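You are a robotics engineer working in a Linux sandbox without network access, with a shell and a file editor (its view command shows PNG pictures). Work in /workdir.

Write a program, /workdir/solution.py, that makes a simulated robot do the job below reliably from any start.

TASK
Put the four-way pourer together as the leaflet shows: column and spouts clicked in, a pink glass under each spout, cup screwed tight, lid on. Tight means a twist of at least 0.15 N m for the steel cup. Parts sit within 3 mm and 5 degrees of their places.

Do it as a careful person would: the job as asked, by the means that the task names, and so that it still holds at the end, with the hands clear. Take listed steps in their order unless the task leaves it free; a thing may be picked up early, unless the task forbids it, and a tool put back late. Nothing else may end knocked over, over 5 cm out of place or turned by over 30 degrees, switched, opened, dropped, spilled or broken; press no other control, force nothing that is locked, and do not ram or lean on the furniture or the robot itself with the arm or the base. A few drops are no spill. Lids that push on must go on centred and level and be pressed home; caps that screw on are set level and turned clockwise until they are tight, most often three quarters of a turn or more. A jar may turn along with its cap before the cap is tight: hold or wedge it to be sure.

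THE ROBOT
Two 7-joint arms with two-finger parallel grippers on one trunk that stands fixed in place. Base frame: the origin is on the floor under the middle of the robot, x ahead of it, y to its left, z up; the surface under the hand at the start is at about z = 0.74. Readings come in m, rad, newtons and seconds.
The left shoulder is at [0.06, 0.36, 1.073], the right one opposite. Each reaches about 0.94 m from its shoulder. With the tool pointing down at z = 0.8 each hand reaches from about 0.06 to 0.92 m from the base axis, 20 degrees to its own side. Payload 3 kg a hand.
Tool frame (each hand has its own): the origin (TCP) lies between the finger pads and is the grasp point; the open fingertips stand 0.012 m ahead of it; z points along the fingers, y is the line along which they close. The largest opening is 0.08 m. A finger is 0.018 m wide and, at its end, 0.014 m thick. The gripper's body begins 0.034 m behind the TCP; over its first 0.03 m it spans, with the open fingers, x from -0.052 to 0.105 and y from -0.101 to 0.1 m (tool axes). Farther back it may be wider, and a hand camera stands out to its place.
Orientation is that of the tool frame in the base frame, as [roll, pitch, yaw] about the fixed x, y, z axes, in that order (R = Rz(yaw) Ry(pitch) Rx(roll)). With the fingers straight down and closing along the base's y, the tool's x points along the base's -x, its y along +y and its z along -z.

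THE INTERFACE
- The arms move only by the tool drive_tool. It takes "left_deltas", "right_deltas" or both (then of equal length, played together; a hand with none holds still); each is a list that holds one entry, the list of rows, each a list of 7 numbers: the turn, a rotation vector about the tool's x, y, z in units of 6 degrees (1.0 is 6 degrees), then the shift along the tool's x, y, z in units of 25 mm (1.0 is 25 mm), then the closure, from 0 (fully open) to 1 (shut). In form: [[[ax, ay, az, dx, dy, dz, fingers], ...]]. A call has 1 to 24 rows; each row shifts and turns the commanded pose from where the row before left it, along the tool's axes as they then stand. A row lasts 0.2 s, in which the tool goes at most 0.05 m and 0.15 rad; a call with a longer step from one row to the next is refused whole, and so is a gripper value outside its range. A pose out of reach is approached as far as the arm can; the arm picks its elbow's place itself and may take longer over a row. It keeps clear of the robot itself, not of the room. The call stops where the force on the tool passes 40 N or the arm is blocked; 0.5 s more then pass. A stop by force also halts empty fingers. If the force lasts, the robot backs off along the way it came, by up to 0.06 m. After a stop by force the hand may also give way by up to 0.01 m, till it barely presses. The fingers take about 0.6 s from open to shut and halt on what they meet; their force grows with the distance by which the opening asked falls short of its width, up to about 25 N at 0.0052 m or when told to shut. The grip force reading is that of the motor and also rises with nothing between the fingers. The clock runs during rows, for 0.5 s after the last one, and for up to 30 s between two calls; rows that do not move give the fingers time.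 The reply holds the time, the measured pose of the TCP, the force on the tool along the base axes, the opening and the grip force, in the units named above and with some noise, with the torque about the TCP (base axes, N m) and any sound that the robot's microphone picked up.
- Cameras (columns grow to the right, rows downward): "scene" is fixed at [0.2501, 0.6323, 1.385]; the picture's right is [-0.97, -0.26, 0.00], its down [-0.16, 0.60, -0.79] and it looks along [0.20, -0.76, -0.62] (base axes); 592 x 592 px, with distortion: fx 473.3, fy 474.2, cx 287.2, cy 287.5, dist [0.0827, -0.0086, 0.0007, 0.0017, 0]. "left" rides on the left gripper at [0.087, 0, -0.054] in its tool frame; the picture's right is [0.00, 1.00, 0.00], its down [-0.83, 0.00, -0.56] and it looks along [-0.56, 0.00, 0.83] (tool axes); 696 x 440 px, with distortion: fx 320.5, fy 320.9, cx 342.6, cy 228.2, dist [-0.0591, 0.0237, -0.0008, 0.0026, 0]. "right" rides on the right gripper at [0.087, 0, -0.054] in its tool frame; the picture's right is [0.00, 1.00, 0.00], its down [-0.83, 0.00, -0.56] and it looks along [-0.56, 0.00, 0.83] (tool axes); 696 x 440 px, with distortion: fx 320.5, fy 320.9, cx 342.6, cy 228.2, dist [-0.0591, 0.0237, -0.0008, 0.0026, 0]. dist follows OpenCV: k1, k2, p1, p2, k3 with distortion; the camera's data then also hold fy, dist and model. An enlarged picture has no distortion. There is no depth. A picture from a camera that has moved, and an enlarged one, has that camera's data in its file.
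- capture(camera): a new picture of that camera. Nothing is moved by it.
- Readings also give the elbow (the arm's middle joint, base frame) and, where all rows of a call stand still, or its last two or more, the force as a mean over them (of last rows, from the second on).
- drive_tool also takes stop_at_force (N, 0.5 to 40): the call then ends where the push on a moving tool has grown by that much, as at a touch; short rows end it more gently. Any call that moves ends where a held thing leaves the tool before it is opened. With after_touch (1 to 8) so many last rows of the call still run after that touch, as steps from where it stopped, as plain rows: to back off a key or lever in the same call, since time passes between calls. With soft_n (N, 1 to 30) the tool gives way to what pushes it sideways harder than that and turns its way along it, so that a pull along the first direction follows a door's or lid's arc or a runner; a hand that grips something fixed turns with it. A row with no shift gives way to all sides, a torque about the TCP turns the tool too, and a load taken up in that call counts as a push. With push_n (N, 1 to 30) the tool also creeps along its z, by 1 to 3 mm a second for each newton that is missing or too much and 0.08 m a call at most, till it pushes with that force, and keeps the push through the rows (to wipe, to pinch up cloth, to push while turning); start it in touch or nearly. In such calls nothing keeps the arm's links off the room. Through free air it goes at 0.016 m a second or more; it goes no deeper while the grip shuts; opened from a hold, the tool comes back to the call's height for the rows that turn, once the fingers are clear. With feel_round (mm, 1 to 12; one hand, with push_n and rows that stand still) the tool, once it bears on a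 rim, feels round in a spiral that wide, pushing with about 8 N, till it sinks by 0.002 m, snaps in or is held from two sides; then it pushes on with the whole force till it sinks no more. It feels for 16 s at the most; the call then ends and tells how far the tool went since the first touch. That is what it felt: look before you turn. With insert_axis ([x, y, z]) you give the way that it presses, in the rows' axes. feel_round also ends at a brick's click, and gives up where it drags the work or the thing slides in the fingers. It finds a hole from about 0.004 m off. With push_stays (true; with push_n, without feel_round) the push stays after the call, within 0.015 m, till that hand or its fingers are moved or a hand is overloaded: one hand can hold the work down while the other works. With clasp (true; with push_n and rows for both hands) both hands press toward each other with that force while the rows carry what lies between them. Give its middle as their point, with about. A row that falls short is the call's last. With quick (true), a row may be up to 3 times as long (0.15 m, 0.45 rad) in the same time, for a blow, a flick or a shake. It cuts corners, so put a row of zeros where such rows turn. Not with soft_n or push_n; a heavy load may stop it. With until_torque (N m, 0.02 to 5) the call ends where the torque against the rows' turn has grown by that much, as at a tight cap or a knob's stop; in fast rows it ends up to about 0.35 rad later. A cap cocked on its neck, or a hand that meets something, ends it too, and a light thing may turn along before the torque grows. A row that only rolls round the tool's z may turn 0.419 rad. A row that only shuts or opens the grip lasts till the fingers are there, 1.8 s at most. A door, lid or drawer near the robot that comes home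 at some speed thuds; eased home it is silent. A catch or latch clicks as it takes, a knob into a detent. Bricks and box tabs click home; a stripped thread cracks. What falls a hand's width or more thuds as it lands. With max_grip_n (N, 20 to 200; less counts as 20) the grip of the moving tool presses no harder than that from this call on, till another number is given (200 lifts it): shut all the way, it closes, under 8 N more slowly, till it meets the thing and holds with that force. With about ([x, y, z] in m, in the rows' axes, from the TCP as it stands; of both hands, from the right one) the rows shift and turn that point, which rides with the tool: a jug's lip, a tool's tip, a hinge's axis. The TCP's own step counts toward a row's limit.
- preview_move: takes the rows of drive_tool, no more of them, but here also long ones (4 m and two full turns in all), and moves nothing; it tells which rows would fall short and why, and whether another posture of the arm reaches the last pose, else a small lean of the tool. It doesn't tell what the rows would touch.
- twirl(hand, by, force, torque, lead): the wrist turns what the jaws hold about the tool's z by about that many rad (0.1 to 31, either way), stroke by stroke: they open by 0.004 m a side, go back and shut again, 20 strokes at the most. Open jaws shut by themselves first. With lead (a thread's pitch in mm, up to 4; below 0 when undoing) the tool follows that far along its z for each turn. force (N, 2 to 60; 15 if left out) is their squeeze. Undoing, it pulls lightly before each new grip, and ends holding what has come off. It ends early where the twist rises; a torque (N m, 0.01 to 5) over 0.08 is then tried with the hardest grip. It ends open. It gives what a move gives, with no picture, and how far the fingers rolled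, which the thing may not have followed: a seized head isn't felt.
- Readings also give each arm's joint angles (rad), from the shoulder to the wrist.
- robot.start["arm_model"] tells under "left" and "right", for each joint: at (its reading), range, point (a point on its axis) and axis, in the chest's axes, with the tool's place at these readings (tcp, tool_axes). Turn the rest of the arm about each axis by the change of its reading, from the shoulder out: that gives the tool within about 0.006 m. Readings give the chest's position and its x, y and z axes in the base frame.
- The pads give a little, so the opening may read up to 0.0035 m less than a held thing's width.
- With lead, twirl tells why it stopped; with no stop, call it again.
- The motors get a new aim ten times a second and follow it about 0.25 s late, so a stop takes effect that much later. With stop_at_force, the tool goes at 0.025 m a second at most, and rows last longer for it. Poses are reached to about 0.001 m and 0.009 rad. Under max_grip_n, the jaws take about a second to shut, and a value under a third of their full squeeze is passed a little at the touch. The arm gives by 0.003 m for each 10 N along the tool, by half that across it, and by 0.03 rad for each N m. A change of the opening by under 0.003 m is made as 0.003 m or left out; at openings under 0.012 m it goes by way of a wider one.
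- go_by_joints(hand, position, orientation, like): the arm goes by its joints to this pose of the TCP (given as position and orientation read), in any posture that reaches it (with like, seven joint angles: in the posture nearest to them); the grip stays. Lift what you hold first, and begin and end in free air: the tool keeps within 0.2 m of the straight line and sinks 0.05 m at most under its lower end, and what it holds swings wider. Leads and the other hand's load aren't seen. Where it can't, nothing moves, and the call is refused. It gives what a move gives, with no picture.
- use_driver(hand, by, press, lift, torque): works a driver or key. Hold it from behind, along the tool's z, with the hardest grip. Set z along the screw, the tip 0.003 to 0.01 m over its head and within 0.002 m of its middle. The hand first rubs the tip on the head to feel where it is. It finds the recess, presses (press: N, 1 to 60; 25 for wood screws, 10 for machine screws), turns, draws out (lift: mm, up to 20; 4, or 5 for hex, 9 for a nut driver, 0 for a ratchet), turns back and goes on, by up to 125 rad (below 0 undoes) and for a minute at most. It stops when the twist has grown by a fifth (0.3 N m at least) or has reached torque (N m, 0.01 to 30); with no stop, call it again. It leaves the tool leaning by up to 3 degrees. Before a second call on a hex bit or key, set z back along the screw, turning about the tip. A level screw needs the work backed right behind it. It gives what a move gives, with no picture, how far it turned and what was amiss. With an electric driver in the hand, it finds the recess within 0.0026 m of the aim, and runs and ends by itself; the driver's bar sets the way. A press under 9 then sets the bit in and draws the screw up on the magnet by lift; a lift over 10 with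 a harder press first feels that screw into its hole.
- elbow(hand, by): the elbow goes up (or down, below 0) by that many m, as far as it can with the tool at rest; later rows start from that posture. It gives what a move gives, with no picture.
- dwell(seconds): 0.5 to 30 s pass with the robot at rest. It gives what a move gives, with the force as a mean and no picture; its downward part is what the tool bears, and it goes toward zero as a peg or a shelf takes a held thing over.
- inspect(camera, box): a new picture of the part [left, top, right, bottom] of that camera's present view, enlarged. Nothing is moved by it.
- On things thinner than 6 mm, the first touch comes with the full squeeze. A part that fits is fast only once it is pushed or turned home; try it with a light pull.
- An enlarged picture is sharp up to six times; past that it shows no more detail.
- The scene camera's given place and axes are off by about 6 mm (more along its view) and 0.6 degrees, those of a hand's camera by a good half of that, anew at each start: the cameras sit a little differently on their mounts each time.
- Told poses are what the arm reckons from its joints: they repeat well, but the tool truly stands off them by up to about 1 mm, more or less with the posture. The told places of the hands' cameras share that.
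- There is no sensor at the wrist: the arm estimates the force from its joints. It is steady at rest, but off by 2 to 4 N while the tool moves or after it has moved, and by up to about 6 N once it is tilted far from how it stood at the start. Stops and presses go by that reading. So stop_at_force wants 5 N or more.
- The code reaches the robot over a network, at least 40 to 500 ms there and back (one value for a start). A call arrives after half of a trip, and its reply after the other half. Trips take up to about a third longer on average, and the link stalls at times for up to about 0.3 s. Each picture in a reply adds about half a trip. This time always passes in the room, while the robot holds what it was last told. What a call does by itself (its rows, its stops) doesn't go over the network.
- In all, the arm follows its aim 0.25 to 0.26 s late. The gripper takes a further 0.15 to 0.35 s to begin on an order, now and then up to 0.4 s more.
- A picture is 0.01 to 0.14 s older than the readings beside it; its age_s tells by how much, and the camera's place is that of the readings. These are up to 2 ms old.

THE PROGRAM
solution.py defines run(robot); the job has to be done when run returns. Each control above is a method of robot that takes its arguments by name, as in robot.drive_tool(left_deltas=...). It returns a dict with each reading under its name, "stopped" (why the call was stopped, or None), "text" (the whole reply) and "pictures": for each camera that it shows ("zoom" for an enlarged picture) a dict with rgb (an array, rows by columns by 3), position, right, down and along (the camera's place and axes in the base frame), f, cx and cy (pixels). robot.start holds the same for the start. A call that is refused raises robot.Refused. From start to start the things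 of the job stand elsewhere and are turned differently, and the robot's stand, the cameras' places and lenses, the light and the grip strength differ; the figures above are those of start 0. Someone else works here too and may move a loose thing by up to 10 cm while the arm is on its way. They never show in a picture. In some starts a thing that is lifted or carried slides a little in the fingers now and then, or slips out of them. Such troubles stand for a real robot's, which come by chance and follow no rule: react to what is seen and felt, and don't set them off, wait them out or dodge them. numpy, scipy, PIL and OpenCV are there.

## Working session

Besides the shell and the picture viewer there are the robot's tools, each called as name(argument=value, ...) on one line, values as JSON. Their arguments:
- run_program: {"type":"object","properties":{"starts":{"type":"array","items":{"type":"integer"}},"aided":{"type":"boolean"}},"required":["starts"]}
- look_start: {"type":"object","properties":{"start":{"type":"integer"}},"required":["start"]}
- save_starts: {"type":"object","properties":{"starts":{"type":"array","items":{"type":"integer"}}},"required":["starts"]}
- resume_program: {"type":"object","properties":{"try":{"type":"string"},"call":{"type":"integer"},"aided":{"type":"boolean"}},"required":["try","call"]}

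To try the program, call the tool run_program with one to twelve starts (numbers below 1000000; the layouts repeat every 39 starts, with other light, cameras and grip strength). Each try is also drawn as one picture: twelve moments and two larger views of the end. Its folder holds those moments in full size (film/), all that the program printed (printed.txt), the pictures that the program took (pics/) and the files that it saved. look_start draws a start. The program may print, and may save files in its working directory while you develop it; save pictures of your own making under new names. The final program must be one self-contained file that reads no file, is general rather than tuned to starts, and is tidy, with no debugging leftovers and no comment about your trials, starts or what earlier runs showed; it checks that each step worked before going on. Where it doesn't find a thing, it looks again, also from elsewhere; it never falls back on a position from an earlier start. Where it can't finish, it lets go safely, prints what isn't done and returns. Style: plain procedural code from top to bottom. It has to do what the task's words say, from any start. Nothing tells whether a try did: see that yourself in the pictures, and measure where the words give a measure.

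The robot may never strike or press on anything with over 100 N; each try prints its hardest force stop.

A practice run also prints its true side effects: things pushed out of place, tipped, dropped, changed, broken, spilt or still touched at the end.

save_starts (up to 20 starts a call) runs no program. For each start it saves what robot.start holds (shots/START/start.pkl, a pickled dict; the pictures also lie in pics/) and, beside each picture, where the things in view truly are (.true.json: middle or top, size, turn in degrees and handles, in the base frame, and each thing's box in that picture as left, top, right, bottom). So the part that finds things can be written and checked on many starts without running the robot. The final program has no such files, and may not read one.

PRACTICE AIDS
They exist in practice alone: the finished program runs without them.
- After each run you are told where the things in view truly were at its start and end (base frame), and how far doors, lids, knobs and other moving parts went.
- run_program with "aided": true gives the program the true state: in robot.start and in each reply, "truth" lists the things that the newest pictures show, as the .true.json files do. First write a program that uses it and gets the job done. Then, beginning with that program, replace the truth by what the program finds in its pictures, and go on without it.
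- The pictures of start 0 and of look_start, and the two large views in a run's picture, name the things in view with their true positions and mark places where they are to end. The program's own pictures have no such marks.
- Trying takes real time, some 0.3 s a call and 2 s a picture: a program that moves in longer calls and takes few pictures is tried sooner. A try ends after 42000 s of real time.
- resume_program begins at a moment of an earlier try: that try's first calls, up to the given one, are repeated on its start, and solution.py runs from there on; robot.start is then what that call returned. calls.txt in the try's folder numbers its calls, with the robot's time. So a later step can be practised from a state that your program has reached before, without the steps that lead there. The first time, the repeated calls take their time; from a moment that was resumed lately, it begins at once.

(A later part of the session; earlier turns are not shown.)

```bash
cd /workdir/dev && cat tools.py fake.py t10.py t17.py t19.py lay.py mont.py
```

```text
import pickle,glob,json,os,re
from PIL import Image
for f in sorted(glob.glob('/workdir/dev/src/*.py')): exec(compile(open(f).read(),f,'exec'))
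np.set_printoptions(precision=2,suppress=True,linewidth=200)
def rundir(n): return glob.glob('/workdir/runs/%03d_*'%n)[0] if isinstance(n,int) else '/workdir/runs/%03d_start%d'%n
def load(n):
    d=rundir(n); f=open(d+'/rec.pkl','rb'); calls=[]
    while True:
        try: calls.append(pickle.load(f))
        except EOFError: break
    files=[x for x in sorted(glob.glob(d+'/pics/*.png'),key=lambda s:int(os.path.basename(s).split('_')[0])) if not os.path.basename(x).startswith('000')]
    out=[];last=None
    for name,kw,r in calls:
        if 'left_position' in r: last=r
        if name in('capture','inspect'):
            p=dict(list(r['pictures'].values())[0]); p['file']=files[len(out)]; p['rgb']=np.array(Image.open(p['file']).convert('RGB'))
            h=kw['camera']; p['hand']=h; p['told']=frame(p['position'],Rotation.from_matrix(np.c_[p['right'],p['down'],p['along']]).as_matrix())
            if h!='scene':
                p['tool']=frame(last[h+'_position'],Rotation.from_euler('xyz',last[h+'_orientation']).as_matrix()); p['width']=last[h+'_width']
            p['r']=last; out.append(p)
    return out,calls
def draw(view,items,up=1,gain=1.4,screens=(),crop=None):
    im=(255*(view['rgb']/255.)**(1/gain)).astype(np.uint8)
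    im=cv2.resize(im,None,fx=up,fy=up,interpolation=cv2.INTER_CUBIC); allp=[]
    for form,pose in items:
        p=edge_profiles(form,pose,view,1*MM,screens)
        if not p: continue
        m,w=matches(p,np.zeros(6),0.2*MM); allp.append(p['pixels'])
        for u,ww in zip(p['pixels'],w):
            cv2.circle(im,tuple(int(x) for x in np.rint(((u+.5)*up-.5)*16)),14,(0,255,0) if ww>0.4 else (255,0,255),-1,cv2.LINE_AA,4)
    if crop and allp:
        a=np.vstack(allp)*up; c=(a.max(0)+a.min(0))/2; s=max((a.max(0)-a.min(0)).max()*1.25,40)
        im=cv2.resize(cv2.getRectSubPix(im,(int(s),int(s)),tuple(map(float,c))),(crop,crop),interpolation=cv2.INTER_AREA)
    return im
def grid(ims,cols,out='/workdir/dev/m.png'):
    h=max(i.shape[0] for i in ims);w=max(i.shape[1] for i in ims)
    M=np.zeros((h*((len(ims)+cols-1)//cols),w*cols,3),np.uint8)
    for i,im in enumerate(ims): M[i//cols*h:i//cols*h+im.shape[0],i%cols*w:i%cols*w+im.shape[1]]=im
    Image.fromarray(M).save(out)
def st(a,b):
    s=step_between(a,b); return np.r_[np.degrees(s[:3]),s[3:]*1000]
NOM=frame((0.0865,0,-0.0538),np.c_[[0,1,0],unit(np.array([-0.8264,0,-0.5632])),unit(np.array([-0.5632,0,0.8264]))])
def bundle(build,x0,sig,tols=(1.0,0.6,0.35,0.2,0.15,0.15),verbose=True):
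    """build(x)-> list of (form,pose,view); generic dims/poses fit"""
    x=np.array(x0,float); sig=np.array(sig,float); x0=x.copy()
    for tol in tols:
        base=build(x); obs=[]
        for form,pose,view in base:
            p=edge_profiles(form,pose,view,3*tol*MM,())
            if not p: obs.append(None); continue
            m,w=matches(p,np.zeros(6),tol*MM)
            P=outline(form,apply(inv(pose),view['camera'][:3,3]))[0]; U=project(view,apply(pose,P))[0]
            idx=norm(p['pixels'][:,None]-U[None],axis=2).argmin(1)
            obs.append((idx,p['normal'],p['pixels'],m,w,len(P)))
        def res(items):
            o=[]
            for (form,pose,view),ob in zip(items,obs):
                if ob is None: continue
                P=outline(form,apply(inv(pose),view['camera'][:3,3]))[0]
                if len(P)!=ob[5]: return None
                o.append(((project(view,apply(pose,P[ob[0]]))[0]-ob[2])*ob[1]).sum(1))
            return np.concatenate(o)
        J=[]
        for i in range(len(x)):
            for e in (1e-3,-1e-3):
                y=x.copy(); y[i]+=e*sig[i]; r=res(build(y))
                if r is not None: break
            J.append(r/e if r is not None else 0*res(base))
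        J=np.array(J).T; m=np.concatenate([o[3] for o in obs if o]); w=np.concatenate([o[4] for o in obs if o])
        H=(J.T*w)@J+np.eye(len(x)); x=x+sig*np.linalg.solve(H,(J.T*w)@m-(x-x0)/sig)
    if verbose: print('share %.2f rms %.2f'%(w.mean(),np.sqrt((w*m*m).sum()/w.sum())))
    return x,sig*np.sqrt(np.diag(inv(H)))
def d6(v): return np.r_[np.radians(v[:3]),np.array(v[3:6])*MM]
def survey_views(s,run=11,calibrated=True):
    P,C=load((run,s)); M=pickle.load(open(rundir((run,s))+'/mount.pkl','rb'))
    return [make_view(p,p['tool']@(M[p['hand']] if calibrated else CAMERA_MOUNT),[(finger_shape(p['width']),p['tool'])]) for p in P if 'zoom' not in p['file']]
# kinematic stand-in for the robot (offline only)
import pickle,copy
class Refused(Exception): pass
class Fake:
    def __init__(s,start,G):
        s.G=G; s.start=pickle.load(open(f'/workdir/shots/{start}/start.pkl','rb')); s.Refused=Refused; s.r=dict(s.start); s.r['text']=''; s.r['pictures']={}
        s.job={'robot':s}; s.n=0; s.truth=None; s.grab=None; s.t=0
        s.cmd={h:G['tool_pose']({'reading':s.r},h) for h in('left','right')}
    def _set(s,h,q,pose):
        R=s.G['Rotation']; s.r=dict(s.r); s.r[h+'_joint angles']=list(q); s.r[h+'_position']=list(pose[:3,3]); s.r[h+'_orientation']=list(R.from_matrix(pose[:3,:3]).as_euler('xyz')); s.cmd[h]=pose; s.r['stopped']=None; s.n+=1
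    def go_by_joints(s,hand,position,orientation,like):
        G=s.G; np=G['np']; T=G['frame'](position,G['Rotation'].from_euler('xyz',orientation).as_matrix())
        q,sp=G['solve_arm'](s.job,hand,T[None],np.array([like]))
        if sp[0]<0: raise Refused('no')
        s._set(hand,q[0],T); return s.r
    def drive_tool(s,**kw):
        G=s.G; np=G['np']
        for h in('left','right'):
            if h+'_deltas' in kw:
                T=s.cmd[h]; q=np.array([s.r[h+'_joint angles']]); rows=kw[h+'_deltas'][0]; assert 1<=len(rows)<=24
                for r in rows:
                    r=np.array(r); assert np.linalg.norm(r[3:6])<=2.0001
                    T=T@G['frame'](r[3:6]*.025,G['Rotation'].from_rotvec(np.radians(r[:3]*6)).as_matrix()); q,sp=G['solve_arm'](s.job,h,T[None],q)
                if sp[0]<0: T=G['arm_chain'](s.job,h,q)[0][0]
                s._set(h,q[0],T); s.r[h+'_width']=max(.08*(1-r[6]),s.grab or .018)
        return s.r
    def capture(s,camera): return {'pictures':{camera:s.start['pictures'][camera]},'text':''}
    def inspect(s,camera,box): return {'pictures':{'zoom':s.start['pictures'][camera]},'text':''}
    def twirl(s,**kw): return s.r
    def dwell(s,**kw): return s.r
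exec(open('tools.py').read())
exec(open('devhead.py').read()); exec(open('exp2.py').read())
from fake import Fake
fit=lambda form,guess,*a,**k:(guess,.9)
for s in (0,3,7,15,16):
    os.makedirs(f'/tmp/start{s}',exist_ok=True); os.chdir(f'/tmp/start{s}'); _LOG.clear()
    try: run(Fake(s,globals()))
    except Exception as e: print(s,repr(e))
    print(s,[l.split(']')[-1].strip()[:12] for l in open('log.txt') if 'view' in l or 'detour' in l])
exec(open('tools.py').read()); exec(open('devhead.py').read())
for s in (0,1,2,4,5,7,8,11,14,15,16,38):
    vs=survey_views(s); TT=true_things(s); T={t['kind']:t['pose'] for t in TT}; t0=time.time()
    ch=make_chart(vs[:4],(0.1,-0.75,.74),(1.3,0.5),4*MM,[]); L=likely_poses(ch,'leaflet',resting('leaflet',-60),np.arange(-24,24.1,1.5),1)[0][0]
    K=[dict(kind='leaflet',pose=L)]+[t for t in TT if t['kind'] in('rack','foot','column')]; vs=vs[4:]; print(s)
    lo,hi=T['table'][:3,3]-[.36,.46,-.0007],T['table'][:3,3]+[.35,.46,0]
    ch=make_chart(vs,lo,hi,2*MM,K[:1]); K+=TT[:1]
    for k,tilt,H,n,N in(('cross',0,np.arange(0,90,2.5),1,1),('lid',0,[0],1,1),('glass',0,[0],22,16),('cup',73,np.arange(0,360,8),6,1),('spout',91,np.arange(0,360,15),30,4)):
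        if k in('cup','spout'): ch=make_chart(vs,lo,hi,2*MM,K)
        c=likely_poses(ch,k,resting(k,tilt),H,n); o=[]; add=[]; seen=[]
        for p,sc in c:
            if k=='spout':
                hd=apply(p,np.array([0,0,.027]))
                if any(norm(hd-x)<.014 for x in seen): continue
                seen.append(hd)
            q,sh=fit(SHAPES[k],p,vs,leeway((0,0,5),(2,2,0)),5*MM,screens_of(K),tolerance=.7*MM)
            e=min(norm(apply(q,SHAPES[k]['middle'])-middle_of(t)) for t in TT if t['kind']==k)
            if k!='spout' and (sc+sh>.75 or e<.003): add.append(dict(kind=k,pose=q))
            if k=='glass': o.append('%d%s'%(pinkness(vs,dict(kind=k,pose=q),K)*1000,'*'*int(e<.01)) if sc+sh>.75 else '-%d'%((sc+sh)*100))
            else: o.append('%d/%d%s'%(sc*100,sh*100,'*%.0f'%(e*1000) if e<.022 else ''))
        K=K+add
        if n>1: print('  ',k,' '.join(o[:18 if k=='glass' else 7]))
print(time.time()-t0)
exec(open('tools.py').read()); exec(open('devhead.py').read())
D=[]
for s in (0,1,2,4,5,7,8,11,14,15,16,38):
    vs=survey_views(s); TT=true_things(s); T={t['kind']:t['pose'] for t in TT}
    ch=make_chart(vs[:4],(0.1,-0.75,.74),(1.3,0.5),4*MM,[]); L=likely_poses(ch,'leaflet',resting('leaflet',-60),np.arange(-24,24.1,1.5),1)[0][0]
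    K=[dict(kind='leaflet',pose=L)]+[t for t in TT if t['kind'] not in('leaflet','glass')]; vs=vs[4:]
    ch=make_chart(vs,T['table'][:3,3]-[.36,.46,-.0007],T['table'][:3,3]+[.35,.46,0],2*MM,K[:1])
    G=[dict(kind='glass',pose=p) for p,sc in likely_poses(ch,'glass',np.eye(4),[0],18) if sc>.38]
    pre=[]
    for v in vs:
        b=bare_top(v,K); b2=bare_top(v,K+G); t=tints(v,b2); pre.append((v,b,b2,t))
    for g in G:
        R=[]
        for v,b,b2,t in pre:
            i=b&covered(v,screens_of([g]),-3*MM); o=b2&covered(v,screens_of([g]),35*MM)
            if i.sum()>100 and o.sum()>100: R.append(np.r_[i.sum(),np.median(t[i]-t[i][:,1:2],0)-.5*np.median(t[o]-t[o][:,1:2],0),np.median(t[i]-t[i][:,1:2],0)-np.median(t[o]-t[o][:,1:2],0)])
        if R: R=np.array(R); D.append(np.r_[min(apart(g['pose'],t['pose']) for t in TT if t['kind']=='glass')<.01,R[:,0]@R[:,1:]/R[:,0].sum()])
D=np.array(D); p=D[:,0]>0
for X in (D[:,1:4],D[:,4:7]):
    print(X[p].mean(0)*1000,X[~p].mean(0)*1000)
    for w in ([1,-1,0],[1,-1.5,.5],[1,-2,1]):
        y=X@w*1000; print(w,np.sort(y[p])[:5],np.sort(y[~p])[-5:],np.median(y[p]),np.median(y[~p]))
import json,pickle,numpy as np
def truth(s):
    out=[]
    for c in ('scene','left','right'):
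        for t in json.load(open(f'/workdir/shots/{s}/pics/000_{c}.true.json'))['things']:
            if not any(o['name']==t['name'] and np.allclose(o.get('centre',o.get('top')),t.get('centre',t.get('top'))) for o in out): out.append(t)
    return out
if __name__=='__main__':
  for s in range(39):
    d=pickle.load(open(f'shots/{s}/start.pkl','rb'))
    print('==',s,d['left_position'],d['right_position'],np.round(d['pictures']['scene']['position'],2), d['chest position'])
    T=truth(s)
    names=sorted(set(t['name'] for t in T))
    for n in names:
        L=[t for t in T if t['name']==n]
        print('  ',n,L[0]['size'],' | '.join('%.2f %.2f %.3f y%d t%d'%(*t['centre'],t['yaw'],t['tilt']) for t in L))
import sys,glob
from PIL import Image,ImageDraw
def mont(fs,cols,out='/workdir/dev/m.png',scale=1.0,gain=1.0):
    ims=[Image.open(f).convert('RGB') for f in fs]
    w=int(max(i.size[0] for i in ims)*scale);h=int(max(i.size[1] for i in ims)*scale)
    M=Image.new('RGB',(w*cols,h*((len(ims)+cols-1)//cols)))
    for i,(f,im) in enumerate(zip(fs,ims)):
        im=im.resize((int(im.size[0]*scale),int(im.size[1]*scale)),Image.LANCZOS)
        if gain!=1: im=im.point(lambda v:255*(v/255)**(1/gain))
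        ImageDraw.Draw(im).text((3,3),f.split('/')[-1],fill=(255,255,0)); M.paste(im,(i%cols*w,i//cols*h))
    M.save(out)
if __name__=='__main__':
    mont(sys.argv[4:],int(sys.argv[1]),scale=float(sys.argv[2]),gain=float(sys.argv[3]))
```

View /workdir/start0/pics/000_scene.png

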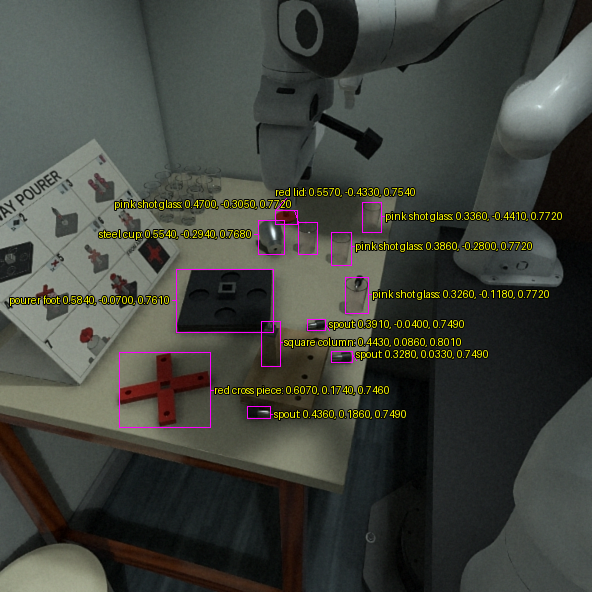

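```bash
cd /workdir && ls runs; cat runs/010_start3/log.txt | cut -c1-260 | head -150
```

```text
002_start1
004_start3
005_start3
006_start3
007_start3
008_start3
009_start3
010_start3
011_start0
011_start1
011_start11
011_start14
011_start15
011_start16
011_start2
011_start38
011_start4
011_start5
011_start7
011_start8
[3 7]    > inspect 2.58 times; it has an f, cx and cy of its own
[3 7] cal [-0.2   0.2  -0.   -3.47 -3.08 -4.51] 0.812
[5 10]    > inspect 2.11 times; it has an f, cx and cy of its own
[5 10] cal [-0.31  0.    0.23  3.59 -4.67 -3.33] 0.895
[7 13]    > inspect 2.43 times; it has an f, cx and cy of its own
[7 13] cal [ 0.12 -0.09  0.02  1.26  3.74 -5.46] 0.883
[9 16]    > inspect 1.80 times; it has an f, cx and cy of its own
[9 16] cal [ 0.25  0.04  0.03 -3.52  1.5  -5.47] 0.875
[11 18]    > inspect 1.85 times; it has an f, cx and cy of its own
[11 18] cal [ 0.2  -0.2  -0.05  1.24  5.86 -3.48] 0.798
[11 18] mount left [ 0.23 -0.12  0.08] [-2.79  0.52 -6.79] 0.181 0.601
[14 25]    > inspect 1.73 times; it has an f, cx and cy of its own
[14 25] cal [ 0.19  0.49  0.14 -1.22  3.53 -1.18] 0.744
[16 27]    > inspect 1.43 times; it has an f, cx and cy of its own
[16 27] cal [ 0.14  0.31  0.17  0.57  3.68 -0.73] 0.8
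[18 29]    > inspect 2.11 times; it has an f, cx and cy of its own
[18 29] cal [ 0.28 -0.08  0.06  2.95  1.93 -0.79] 0.816
[20 32]    > inspect 1.73 times; it has an f, cx and cy of its own
[20 32] cal [-0.55 -0.08  0.25 -0.6  -2.15 -0.83] 0.784
[22 35]    > inspect 1.85 times; it has an f, cx and cy of its own
[22 35] cal [-0.29  0.4   0.23 -4.58  0.36 -0.87] 0.834
[22 35] mount right [ 0.28  0.29 -0.04] [ 1.73  1.28 -1.31] 0.249 0.689
[22 35] PICK column right 0.969 grip tilt 0.0 tool tilt 0.0
[27 41]    > inspect 2.20 times; it has an f, cx and cy of its own
[27 41]   seen [ 0.    0.    0.62 -1.13 -0.2   1.91] 0.679
[31 46]      at [0. 0. 0. 0. 0. 0.] F [1.3, -1.2, -0.6] M [0.13, 0.23, 0.07] w 0.024 43.0
[32 47]      at [-0.    0.    0.    0.61 -0.17 49.4 ] F [0.3, -0.2, -3.1] M [0.12, 0.05, 0.03] w 0.024 43.4
[32 47]  HOVER [0.48]
[37 52]    > inspect 1.42 times; it has an f, cx and cy of its own
[37 52]   inhand [-0.42  0.42 -0.35  0.78  0.01  0.16] 0.685
[37 52]   base [-0.14  0.22 -0.02 -0.08 -0.64 -0.63] 0.872
[38 53]      at [ 0.16 -0.2  -0.17  0.5  -0.32 22.  ] F [-0.3, 0.2, -1.2] M [0.03, 0.05, -0.04] w 0.024 43.2
[39 56]    > drive_tool stopped in row 12 (right hand): the force on the tool changed by as much as was asked; the commanded pose now lies on the row's line, as far along as the tool got
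[39 56]      at [ 0.11 -0.2  -0.06  0.39 -0.3   2.6 ] F [0.3, -0.8, -1.3] M [0.07, 0.05, 0.04] w 0.024 43.3
[40 66]    > drive_tool the right tool went since the first touch: [0.0, 0.0005, -0.0022] | heard: snap | stopped in row 8 (right hand): it sank and bears again, or is held from two sides; the commanded pose is now the measured one
[40 66]      at [-0.71  0.53 -0.34 -0.45 -1.15  0.03] F [2.2, 1.3, -1.8] M [-0.07, 0.24, 0.04] w 0.024 42.8
[43 68]    > inspect 2.00 times; it has an f, cx and cy of its own
[43 68]   after [ 0.06 -0.25  0.2   0.21  0.18  1.71] 0.715 [([0.51, -0.154, 0.818], -93.0, 0, [0.762, 0.873])]
[43 68] PICK spout left 8.19 grip tilt 70.0 tool tilt 21.0
[48 79]    > inspect 3.65 times; it has an f, cx and cy of its own
[48 79]   seen [-0.   -0.   -3.76  0.14  2.29 -0.61] 0.681
[52 85]      at [0. 0. 0. 0. 0. 0.] F [3.3, 0.3, 0.9] M [-0.25, 0.33, 0.27] w 0.016 43.4
[53 86]      at [ 0.    0.    0.   -0.09 -0.01 50.3 ] F [2.2, 0.8, 1.0] M [-0.29, 0.35, 0.02] w 0.016 43.4
[53 86]  HOVER [2.37]
[58 95]    > inspect 2.94 times; it has an f, cx and cy of its own
[58 95]   inhand [-0.03  2.48 -0.08  2.71 -0.2  -1.74] 0.66
[58 95]   base [-0.01  0.04 -0.09  0.48 -0.05 -0.4 ] 0.867
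[59 96]      at [ 0.05 -0.28  0.1   0.63 -0.16 19.17] F [3.5, -0.1, 2.6] M [0.1, 0.02, -0.24] w 0.016 42.9
[60 98]    > drive_tool stopped in row 9 (left hand): the force on the tool changed by as much as was asked; the commanded pose now lies on the row's line, as far along as the tool got
[60 98]      at [-0.   -0.18 -0.02 -0.12 -0.57  1.48] F [2.8, -0.3, 1.7] M [0.01, 0.03, -0.08] w 0.016 42.7
[63 100]    > inspect 3.84 times; it has an f, cx and cy of its own
[63 100]   after [-0.85  1.66  0.   -0.01 -1.12  3.33] 0.904 [([0.378, 0.204, 0.765], 45.0, 0, [0.747, 0.783])]
[63 100] PICK spout left 7.142 grip tilt 40.0 tool tilt 51.0
[69 110]    > inspect 3.20 times; it has an f, cx and cy of its own
[69 110]   seen [-0.    0.    0.51  0.42  0.   -0.22] 0.662
[73 116]      at [0. 0. 0. 0. 0. 0.] F [0.0, 0.3, -1.5] M [-0.05, 0.18, -0.02] w 0.016 43.2
[74 117]      at [-0.02  0.11  0.06 -0.72  0.26 49.34] F [0.1, 0.3, -2.1] M [-0.08, 0.01, 0.12] w 0.016 43.2
[74 117]  HOVER [2.34]
[79 123]    > inspect 1.63 times; it has an f, cx and cy of its own
[79 123]   inhand [-0.05 -0.04  0.04 -1.25 -0.16  1.03] 0.756
[79 123]   base [-0.07  0.06  0.07 -0.24  0.12  0.08] 0.916
[80 125]      at [ 0.11 -0.25 -0.14  0.82  0.38 19.25] F [3.2, -1.3, 0.4] M [0.04, 0.19, 0.02] w 0.016 43.0
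[81 126]    > drive_tool stopped in row 4 (left hand): the force on the tool changed by as much as was asked; the commanded pose now lies on the row's line, as far along as the tool got
[81 126]      at [ 0.11 -0.25 -0.14  0.92 -0.02 11.65] F [2.7, -0.8, 3.5] M [-0.08, -0.01, 0.07] w 0.016 42.9
[84 128]    > inspect 2.82 times; it has an f, cx and cy of its own
[84 128]   after [ 0.23  0.11  0.   -0.11 -1.59 -0.03] 0.163 []
[84 128] PICK glass right 1.458 grip tilt 0.0 tool tilt 0.0
[88 138]    > inspect 2.48 times; it has an f, cx and cy of its own
[88 138]   seen [ 0.    0.   -0.19 -0.82  0.07 -0.2 ] 0.772
[92 144]      at [0. 0. 0. 0. 0. 0.] F [0.3, 0.4, -0.5] M [0.0, 0.15, 0.02] w 0.046 43.3
[93 145]      at [ 0.    0.    0.   -0.08  0.13 49.9 ] F [0.6, 0.5, -2.1] M [0.03, 0.14, -0.03] w 0.046 43.7
[93 145]  HOVER [0.83]
[97 148]    > inspect 1.62 times; it has an f, cx and cy of its own
[97 148]   inhand [-0.13  0.01 -0.01  0.28 -0.28 -0.57] 0.723
[97 148]   base [ 0.19 -0.05  0.19 -0.21  0.15  0.51] 0.594
[98 149]      at [-0.13 -0.23 -0.24  0.52  0.02  9.35] F [0.3, 0.3, -0.4] M [0.06, 0.08, 0.09] w 0.046 43.6
[99 151]      at [-0.18 -0.13 -0.24  0.52 -0.13 -1.95] F [-0.2, 0.3, 3.6] M [-0.02, 0.14, 0.01] w 0.046 43.1
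[102 153]    > inspect 2.24 times; it has an f, cx and cy of its own
[102 153]   after [-0.18 -0.03 -0.    0.76  0.2  -2.07] 0.812 [([0.508, -0.214, 0.786], -152.0, 0, [0.754, 0.818])]
[102 153] PICK glass right 1.793 grip tilt 20.0 tool tilt 20.0
[107 160]    > inspect 2.87 times; it has an f, cx and cy of its own
[107 160]   seen [ 0.    0.    0.85 -0.39 -0.17  0.7 ] 0.733
[111 166]      at [0. 0. 0. 0. 0. 0.] F [0.0, 0.0, 2.2] M [-0.03, -0.1, 0.19] w 0.044 43.4
[112 167]      at [ 0.07  0.09 -0.   -0.39  0.05 50.1 ] F [0.1, -0.7, -1.6] M [0.09, 0.16, 0.08] w 0.044 42.7
[112 167]  HOVER [0.51]
[116 171]    > inspect 1.95 times; it has an f, cx and cy of its own
[116 171]   inhand [-0.17  0.11 -0.07 -0.13 -0.3   0.21] 0.753
[116 171]   base [-0.38  0.24 -0.14  1.15  0.1   0.29] 0.457
[117 172]      at [ 0.1  -0.4  -0.45  1.16 -0.16  9.32] F [0.1, 0.6, -0.9] M [-0.17, -0.01, 0.1] w 0.044 42.9
[118 174]      at [ 0.15 -0.38 -0.36  0.64 -0.12 -1.98] F [-0.1, -0.1, 1.9] M [0.08, -0.08, 0.01] w 0.044 43.0
[121 176]    > inspect 2.51 times; it has an f, cx and cy of its own
[121 176]   after [ 0.41 -0.21  0.03  0.4  -0.1  -1.93] 0.74 [([0.571, -0.157, 0.786], 42.0, 0, [0.754, 0.818])]
[121 176] PICK glass left 1.451 grip tilt 10.0 tool tilt 10.0
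[126 187]    > inspect 2.29 times; it has an f, cx and cy of its own
[126 187]   seen [ 0.    0.    0.43 -0.37  0.71  0.04] 0.666
[130 193]      at [0. 0. 0. 0. 0. 0.] F [2.6, 0.3, 0.9] M [-0.21, 0.35, 0.0] w 0.044 43.0
[131 194]      at [ 0.04  0.11 -0.02  0.63  0.09 49.9 ] F [1.8, 0.4, 0.0] M [-0.12, 0.29, -0.23] w 0.044 42.8
[131 194]  HOVER [0.66]
[135 197]    > inspect 1.53 times; it has an f, cx and cy of its own
[135 197]   inhand [-0.08 -0.19 -0.   -0.1  -0.28  0.16] 0.598
[135 197]   base [ 0.36 -0.56 -0.39  0.05 -0.18 -0.35] 0.507
[136 199]      at [-0.   -0.17  0.23  0.71 -0.34  9.26] F [1.2, 0.4, -0.3] M [-0.26, 0.17, -0.24] w 0.044 43.1
[137 201]      at [-0.   -0.17  0.23  1.21 -0.44 -2.04] F [1.9, 0.2, 0.9] M [-0.24, 0.3, -0.08] w 0.044 43.0
[140 203]    > inspect 2.10 times; it has an f, cx and cy of its own
[140 203]   after [-0.33  0.04  0.05  0.9  -0.56 -2.48] 0.736 [([0.514, -0.095, 0.786], 42.0, 0, [0.754, 0.818])]
[140 203] PICK glass left 1.29 grip tilt 0.0 tool tilt 0.0
[145 209]    > inspect 2.52 times; it has an f, cx and cy of its own
[145 209]   seen [ 0.    0.   -0.23 -0.1   0.68  0.12] 0.689
[149 215]      at [0. 0. 0. 0. 0. 0.] F [2.0, 0.0, 0.9] M [-0.17, 0.31, -0.01] w 0.044 43.3
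[150 216]      at [ 0.11 -0.04  0.    0.72 -0.25 50.5 ] F [2.3, 0.6, -0.5] M [-0.01, 0.37, -0.23] w 0.044 43.3
[150 216]  HOVER [0.8]
[154 219]    > inspect 1.66 times; it has an f, cx and cy of its own
[154 219]   inhand [ 0.43 -0.67 -0.03 -1.12 -0.5   0.25] 0.584
[154 219]   base [ 0.1  -0.06 -0.06  0.03  0.12  0.02] 0.426
[155 220]      at [ 0.15  0.32 -0.11 -0.42  0.23  8.74] F [2.6, -0.1, -1.3] M [0.13, 0.43, -0.04] w 0.044 43.0
[156 222]      at [ 0.1   0.3  -0.11  0.3  -0.12 -1.86] F [2.5, -0.7, 3.1] M [-0.01, 0.34, 0.19] w 0.044 43.2
[159 224]    > inspect 2.34 times; it has an f, cx and cy of its own
[159 224]   after [-0.28  1.05  0.08 -0.18 -0.07 -2.05] 0.691 [([0.451, -0.15, 0.786], -48.0, 0, [0.754, 0.818])]
[159 224] PICK cross left 6.316 grip tilt 0.0 tool tilt 0.0
[164 231]    > inspect 1.29 times; it has an f, cx and cy of its own
[164 231]   seen [ 0.    0.    0.03 -0.34 -0.18 -0.17] 0.808
[168 237]      at [0. 0. 0. 0. 0. 0.] F [2.4, 0.8, -0.3] M [-0.25, 0.32, 0.05] w 0.025 43.0
[169 238]      at [-0.04  0.04  0.11  0.42  0.5  49.6 ] F [2.0, -0.1, -1.2] M [-0.14, 0.22, -0.18] w 0.025 42.7
[169 238]  HOVER [3.8]
[173 242]    > inspect 1.20 times; it has an f, cx and cy of its own
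[173 242]   inhand [ 0.03  0.1  -0.03  0.1  -0.26 -0.35] 0.674
[173 242]   base [0. 0. 0. 0. 0. 0.] 0.0
[174 244]      at [-0.01  0.39  0.   -0.92 -0.91 25.89] F [0.6, 1.7, -1.2] M [-0.14, 0.4, -0.24] w 0.025 42.9
[175 246]    > drive_tool stopped in row 10 (left hand): the force on the tool changed by as much as was asked; the commanded pose now lies on the row's line, as far along as the tool got
[175 246]      at [-0.02  0.28 -0.11 -0.43 -1.02 10.89] F [2.6, 0.8, -0.3] M [-0.15, 0.31, 0.09] w 0.025 42.9
[178 249]    > inspect 1.32 times; it has an f, cx and cy of its own
[178 249]   after [-0.04 -0.35 -0.36  0.93 -0.62  0.43] 0.787 [([0.51, -0.154, 0.856], 87.0, 0, [0.85, 0.862])]
[178 249] PICK cup right 2.029 grip tilt 30.0 tool tilt 43.0
[183 259]    > inspect 2.07 times; it has an f, cx and cy of its own
[183 259]   seen [-0.    0.   -6.82  2.19 -4.83  0.56] 0.479
[187 265]      at [0. 0. 0. 0. 0. 0.] F [-0.6, -0.6, 0.4] M [0.0, -0.06, 0.08] w 0.055 43.0
[188 266]      at [ 0.09 -0.09  0.02  0.03  0.03 50.7 ] F [0.4, -0.3, -2.7] M [-0.08, 0.03, -0.03] w 0.055 43.3
[192 275]    > drive_tool stopped in row 12 (right hand): the force on the tool changed by as much as was asked; the commanded pose now lies on the row's line, as far along as the tool got
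[192 275]      at [ 0.07 -0.02 -0.04 -0.53  0.25  0.39] F [0.6, -0.4, -1.2] M [-0.01, 0.09, 0.07] w 0.055 42.9
[195 277]    > inspect 1.54 times; it has an f, cx and cy of its own
[195 277]   after [-0.4  -0.14 -0.   -0.56  2.    0.07] 0.627 [([0.658, -0.358, 0.775], -38.0, 0, [0.74, 0.81])]
[195 277] PICK cup right 0.805 grip tilt 0.0 tool tilt 0.0
[200 283]    > inspect 2.24 times; it has an f, cx and cy of its own
[200 283]   seen [ 0.    0.   -0.11 -1.73  3.88 -0.01] 0.728
[204 289]      at [0. 0. 0. 0. 0. 0.] F [0.4, 1.1, -0.2] M [-0.06, 0.08, 0.06] w 0.056 43.0
[205 290]      at [ 0.    0.   -0.    0.04 -0.26 49.9 ] F [0.2, 0.6, -2.3] M [-0.09, 0.13, 0.03] w 0.056 43.0
[205 290]  HOVER [0.45]
[209 293]    > inspect 1.55 times; it has an f, cx and cy of its own
[209 293]   inhand [-0.22  0.25  0.    1.01 -0.16 -0.11] 0.704
[209 293]   base [ 0.21 -0.08  0.13 -0.12  0.99  0.64] 0.661
```

```bash
cd /workdir && cat runs/010_start3/log.txt | cut -c1-330 | sed -n 150,200p; ls runs/010_start3; tail -20 runs/010_start3/printed.txt | cut -c1-400
```

```text
[209 293]   base [ 0.21 -0.08  0.13 -0.12  0.99  0.64] 0.661
[210 294]      at [ 0.12 -0.16  0.03  0.48  0.04 14.81] F [1.9, -0.2, -0.9] M [-0.07, 0.31, -0.07] w 0.056 42.8
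[211 296]    > drive_tool stopped in row 8 (right hand): the force on the tool changed by as much as was asked; the commanded pose now lies on the row's line, as far along as the tool got
[211 296]      at [-0.14 -0.02  0.04  0.44 -0.12  5.7 ] F [-0.2, -0.1, 0.7] M [-0.2, 0.13, 0.05] w 0.055 43.2
[212 363]    > twirl fingers rolled: 19.722 | strokes: 7
[212 363]      at [ -0.    -0.22 130.04  -0.19   0.1    2.1 ] F [1.3, -0.2, -0.1] M [-0.01, 0.25, 0.02] w 0.07 0.0
[213 363] [{'name': 'pourer foot', 'centre': [0.51, -0.153, 0.761], 'size': [0.18, 0.18, 0.042], 'yaw': -93.0, 'tilt': 0, 'foot_top_z': [0.74, 0.782]}, {'name': 'red cross piece', 'centre': [0.51, -0.154, 0.856], 'size': [0.148, 0.148, 0.012], 'yaw': 87.0, 'tilt': 0, 'foot_top_z': [0.85, 0.862]}, {'name': 'steel cup', 'centre': 
[214 400]    > twirl fingers rolled: 5.445 | strokes: 4 | stopped: the twist at the wrist rose to the torque asked for
[214 400]      at [  -0.37    0.58 -148.53   -0.75   -0.65    1.71] F [0.9, 0.5, -0.9] M [-0.05, 0.18, 0.02] w 0.07 0.1
[215 400] [{'name': 'pourer foot', 'centre': [0.51, -0.153, 0.761], 'size': [0.18, 0.18, 0.042], 'yaw': -93.0, 'tilt': 0, 'foot_top_z': [0.74, 0.782]}, {'name': 'red cross piece', 'centre': [0.51, -0.154, 0.856], 'size': [0.148, 0.148, 0.012], 'yaw': 87.0, 'tilt': 0, 'foot_top_z': [0.85, 0.862]}, {'name': 'steel cup', 'centre': 
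[218 403]    > inspect 2.01 times; it has an f, cx and cy of its own
[218 403]   after [-0.1   0.46 -0.02 -0.16 -0.76  0.22] 0.695 [([0.51, -0.153, 0.897], -30.0, 0, [0.862, 0.932])]
[218 403] PICK spout right 4.699 grip tilt 10.0 tool tilt 9.98
[224 410]    > inspect 3.61 times; it has an f, cx and cy of its own
[224 410]   seen [-0.    0.    0.11 -0.57 -1.46 -1.2 ] 0.594
[228 415]      at [0. 0. 0. 0. 0. 0.] F [-0.6, -0.3, -1.4] M [0.03, 0.14, 0.21] w 0.016 43.1
[229 416]      at [-0.11  0.03 -0.06 -0.27 -1.01 49.6 ] F [0.8, 0.2, -0.6] M [0.05, 0.28, 0.05] w 0.016 42.6
[229 416]  HOVER [1.79]
[234 422]    > inspect 1.82 times; it has an f, cx and cy of its own
[234 422]   inhand [-0.57 -0.25  0.1  -0.15 -0.46  0.47] 0.56
[234 422]   base [ 0.31  0.   -0.02  1.6   0.42  0.11] 0.654
[235 423]      at [-0.32 -0.1   0.17 -0.45 -0.43 22.68] F [1.2, 0.3, 0.0] M [0.0, 0.14, 0.1] w 0.016 42.8
[236 426]    > drive_tool stopped in row 13 (right hand): the force on the tool changed by as much as was asked; the commanded pose now lies on the row's line, as far along as the tool got
[236 426]      at [-0.26 -0.11  0.17 -0.14 -0.99  1.98] F [0.4, 0.6, 0.7] M [-0.14, 0.12, 0.13] w 0.016 42.4
[237 434]    > drive_tool the right tool went since the first touch: [-0.0005, -0.0003, -0.0011] | heard: snap | stopped in row 8 (right hand): it sank and bears again, or is held from two sides; the commanded pose is now the measured one
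[237 434]      at [ 0.94 -0.21  1.25 -0.59 -0.55  0.68] F [-0.4, 1.2, -0.6] M [-0.1, 0.03, 0.12] w 0.016 42.7
[240 436]    > inspect 3.37 times; it has an f, cx and cy of its own
[240 436]   after [-0.07  0.46  0.01 -0.83 -1.09  0.99] 0.685 [([0.507, -0.214, 0.861], 59.0, 0, [0.843, 0.879])]
[240 436] PICK spout right 4.5 grip tilt 10.0 tool tilt 10.05
[246 443]    > inspect 3.69 times; it has an f, cx and cy of its own
[246 443]   seen [ 0.    0.    0.01 -0.6   3.37  0.02] 0.111
[250 449]      at [0. 0. 0. 0. 0. 0.] F [1.0, 0.1, 0.7] M [-0.09, 0.02, 0.15] w 0.0 31.6
calls.txt
film
film.png
log.txt
pics
printed.txt
rec.pkl
solution.py
Traceback (most recent call last):
  File "solution.py", line 863, in run
    s=shift(x*MM,y*MM,-.0075); h=pick(job,t,[cross['pose']@s]); g=hover(job,h,t,cross,[s],.0195); lower(job,h,t,g); push(job,h,t,g,28,feel_round=3); release(job,h,t,g)
                                 ~~~~^^^^^^^^^^^^^^^^^^^^^^^^^
  File "solution.py", line 821, in pick
    drive(job,h,shift(z=.05)@job['aim'][h]); info(job,h,p,th); return h
    ~~~~~^^^^^^^^^^^^^^^^^^^^^^^^^^^^^^^^^^
  File "solution.py", line 359, in drive
    reply = play(job, hand, rows[first:first + 24], **({"stop_at_force": touch} if touch else {}))
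  File "solution.py", line 348, in play
    return take_reading(job, hand, job["robot"].drive_tool(**{hand + "_deltas": [rows]}, **options))
  File "solution.py", line 342, in take_reading
    raise RuntimeError("the %s slipped out of the fingers" % thing["kind"])
RuntimeError: the spout slipped out of the fingers
```

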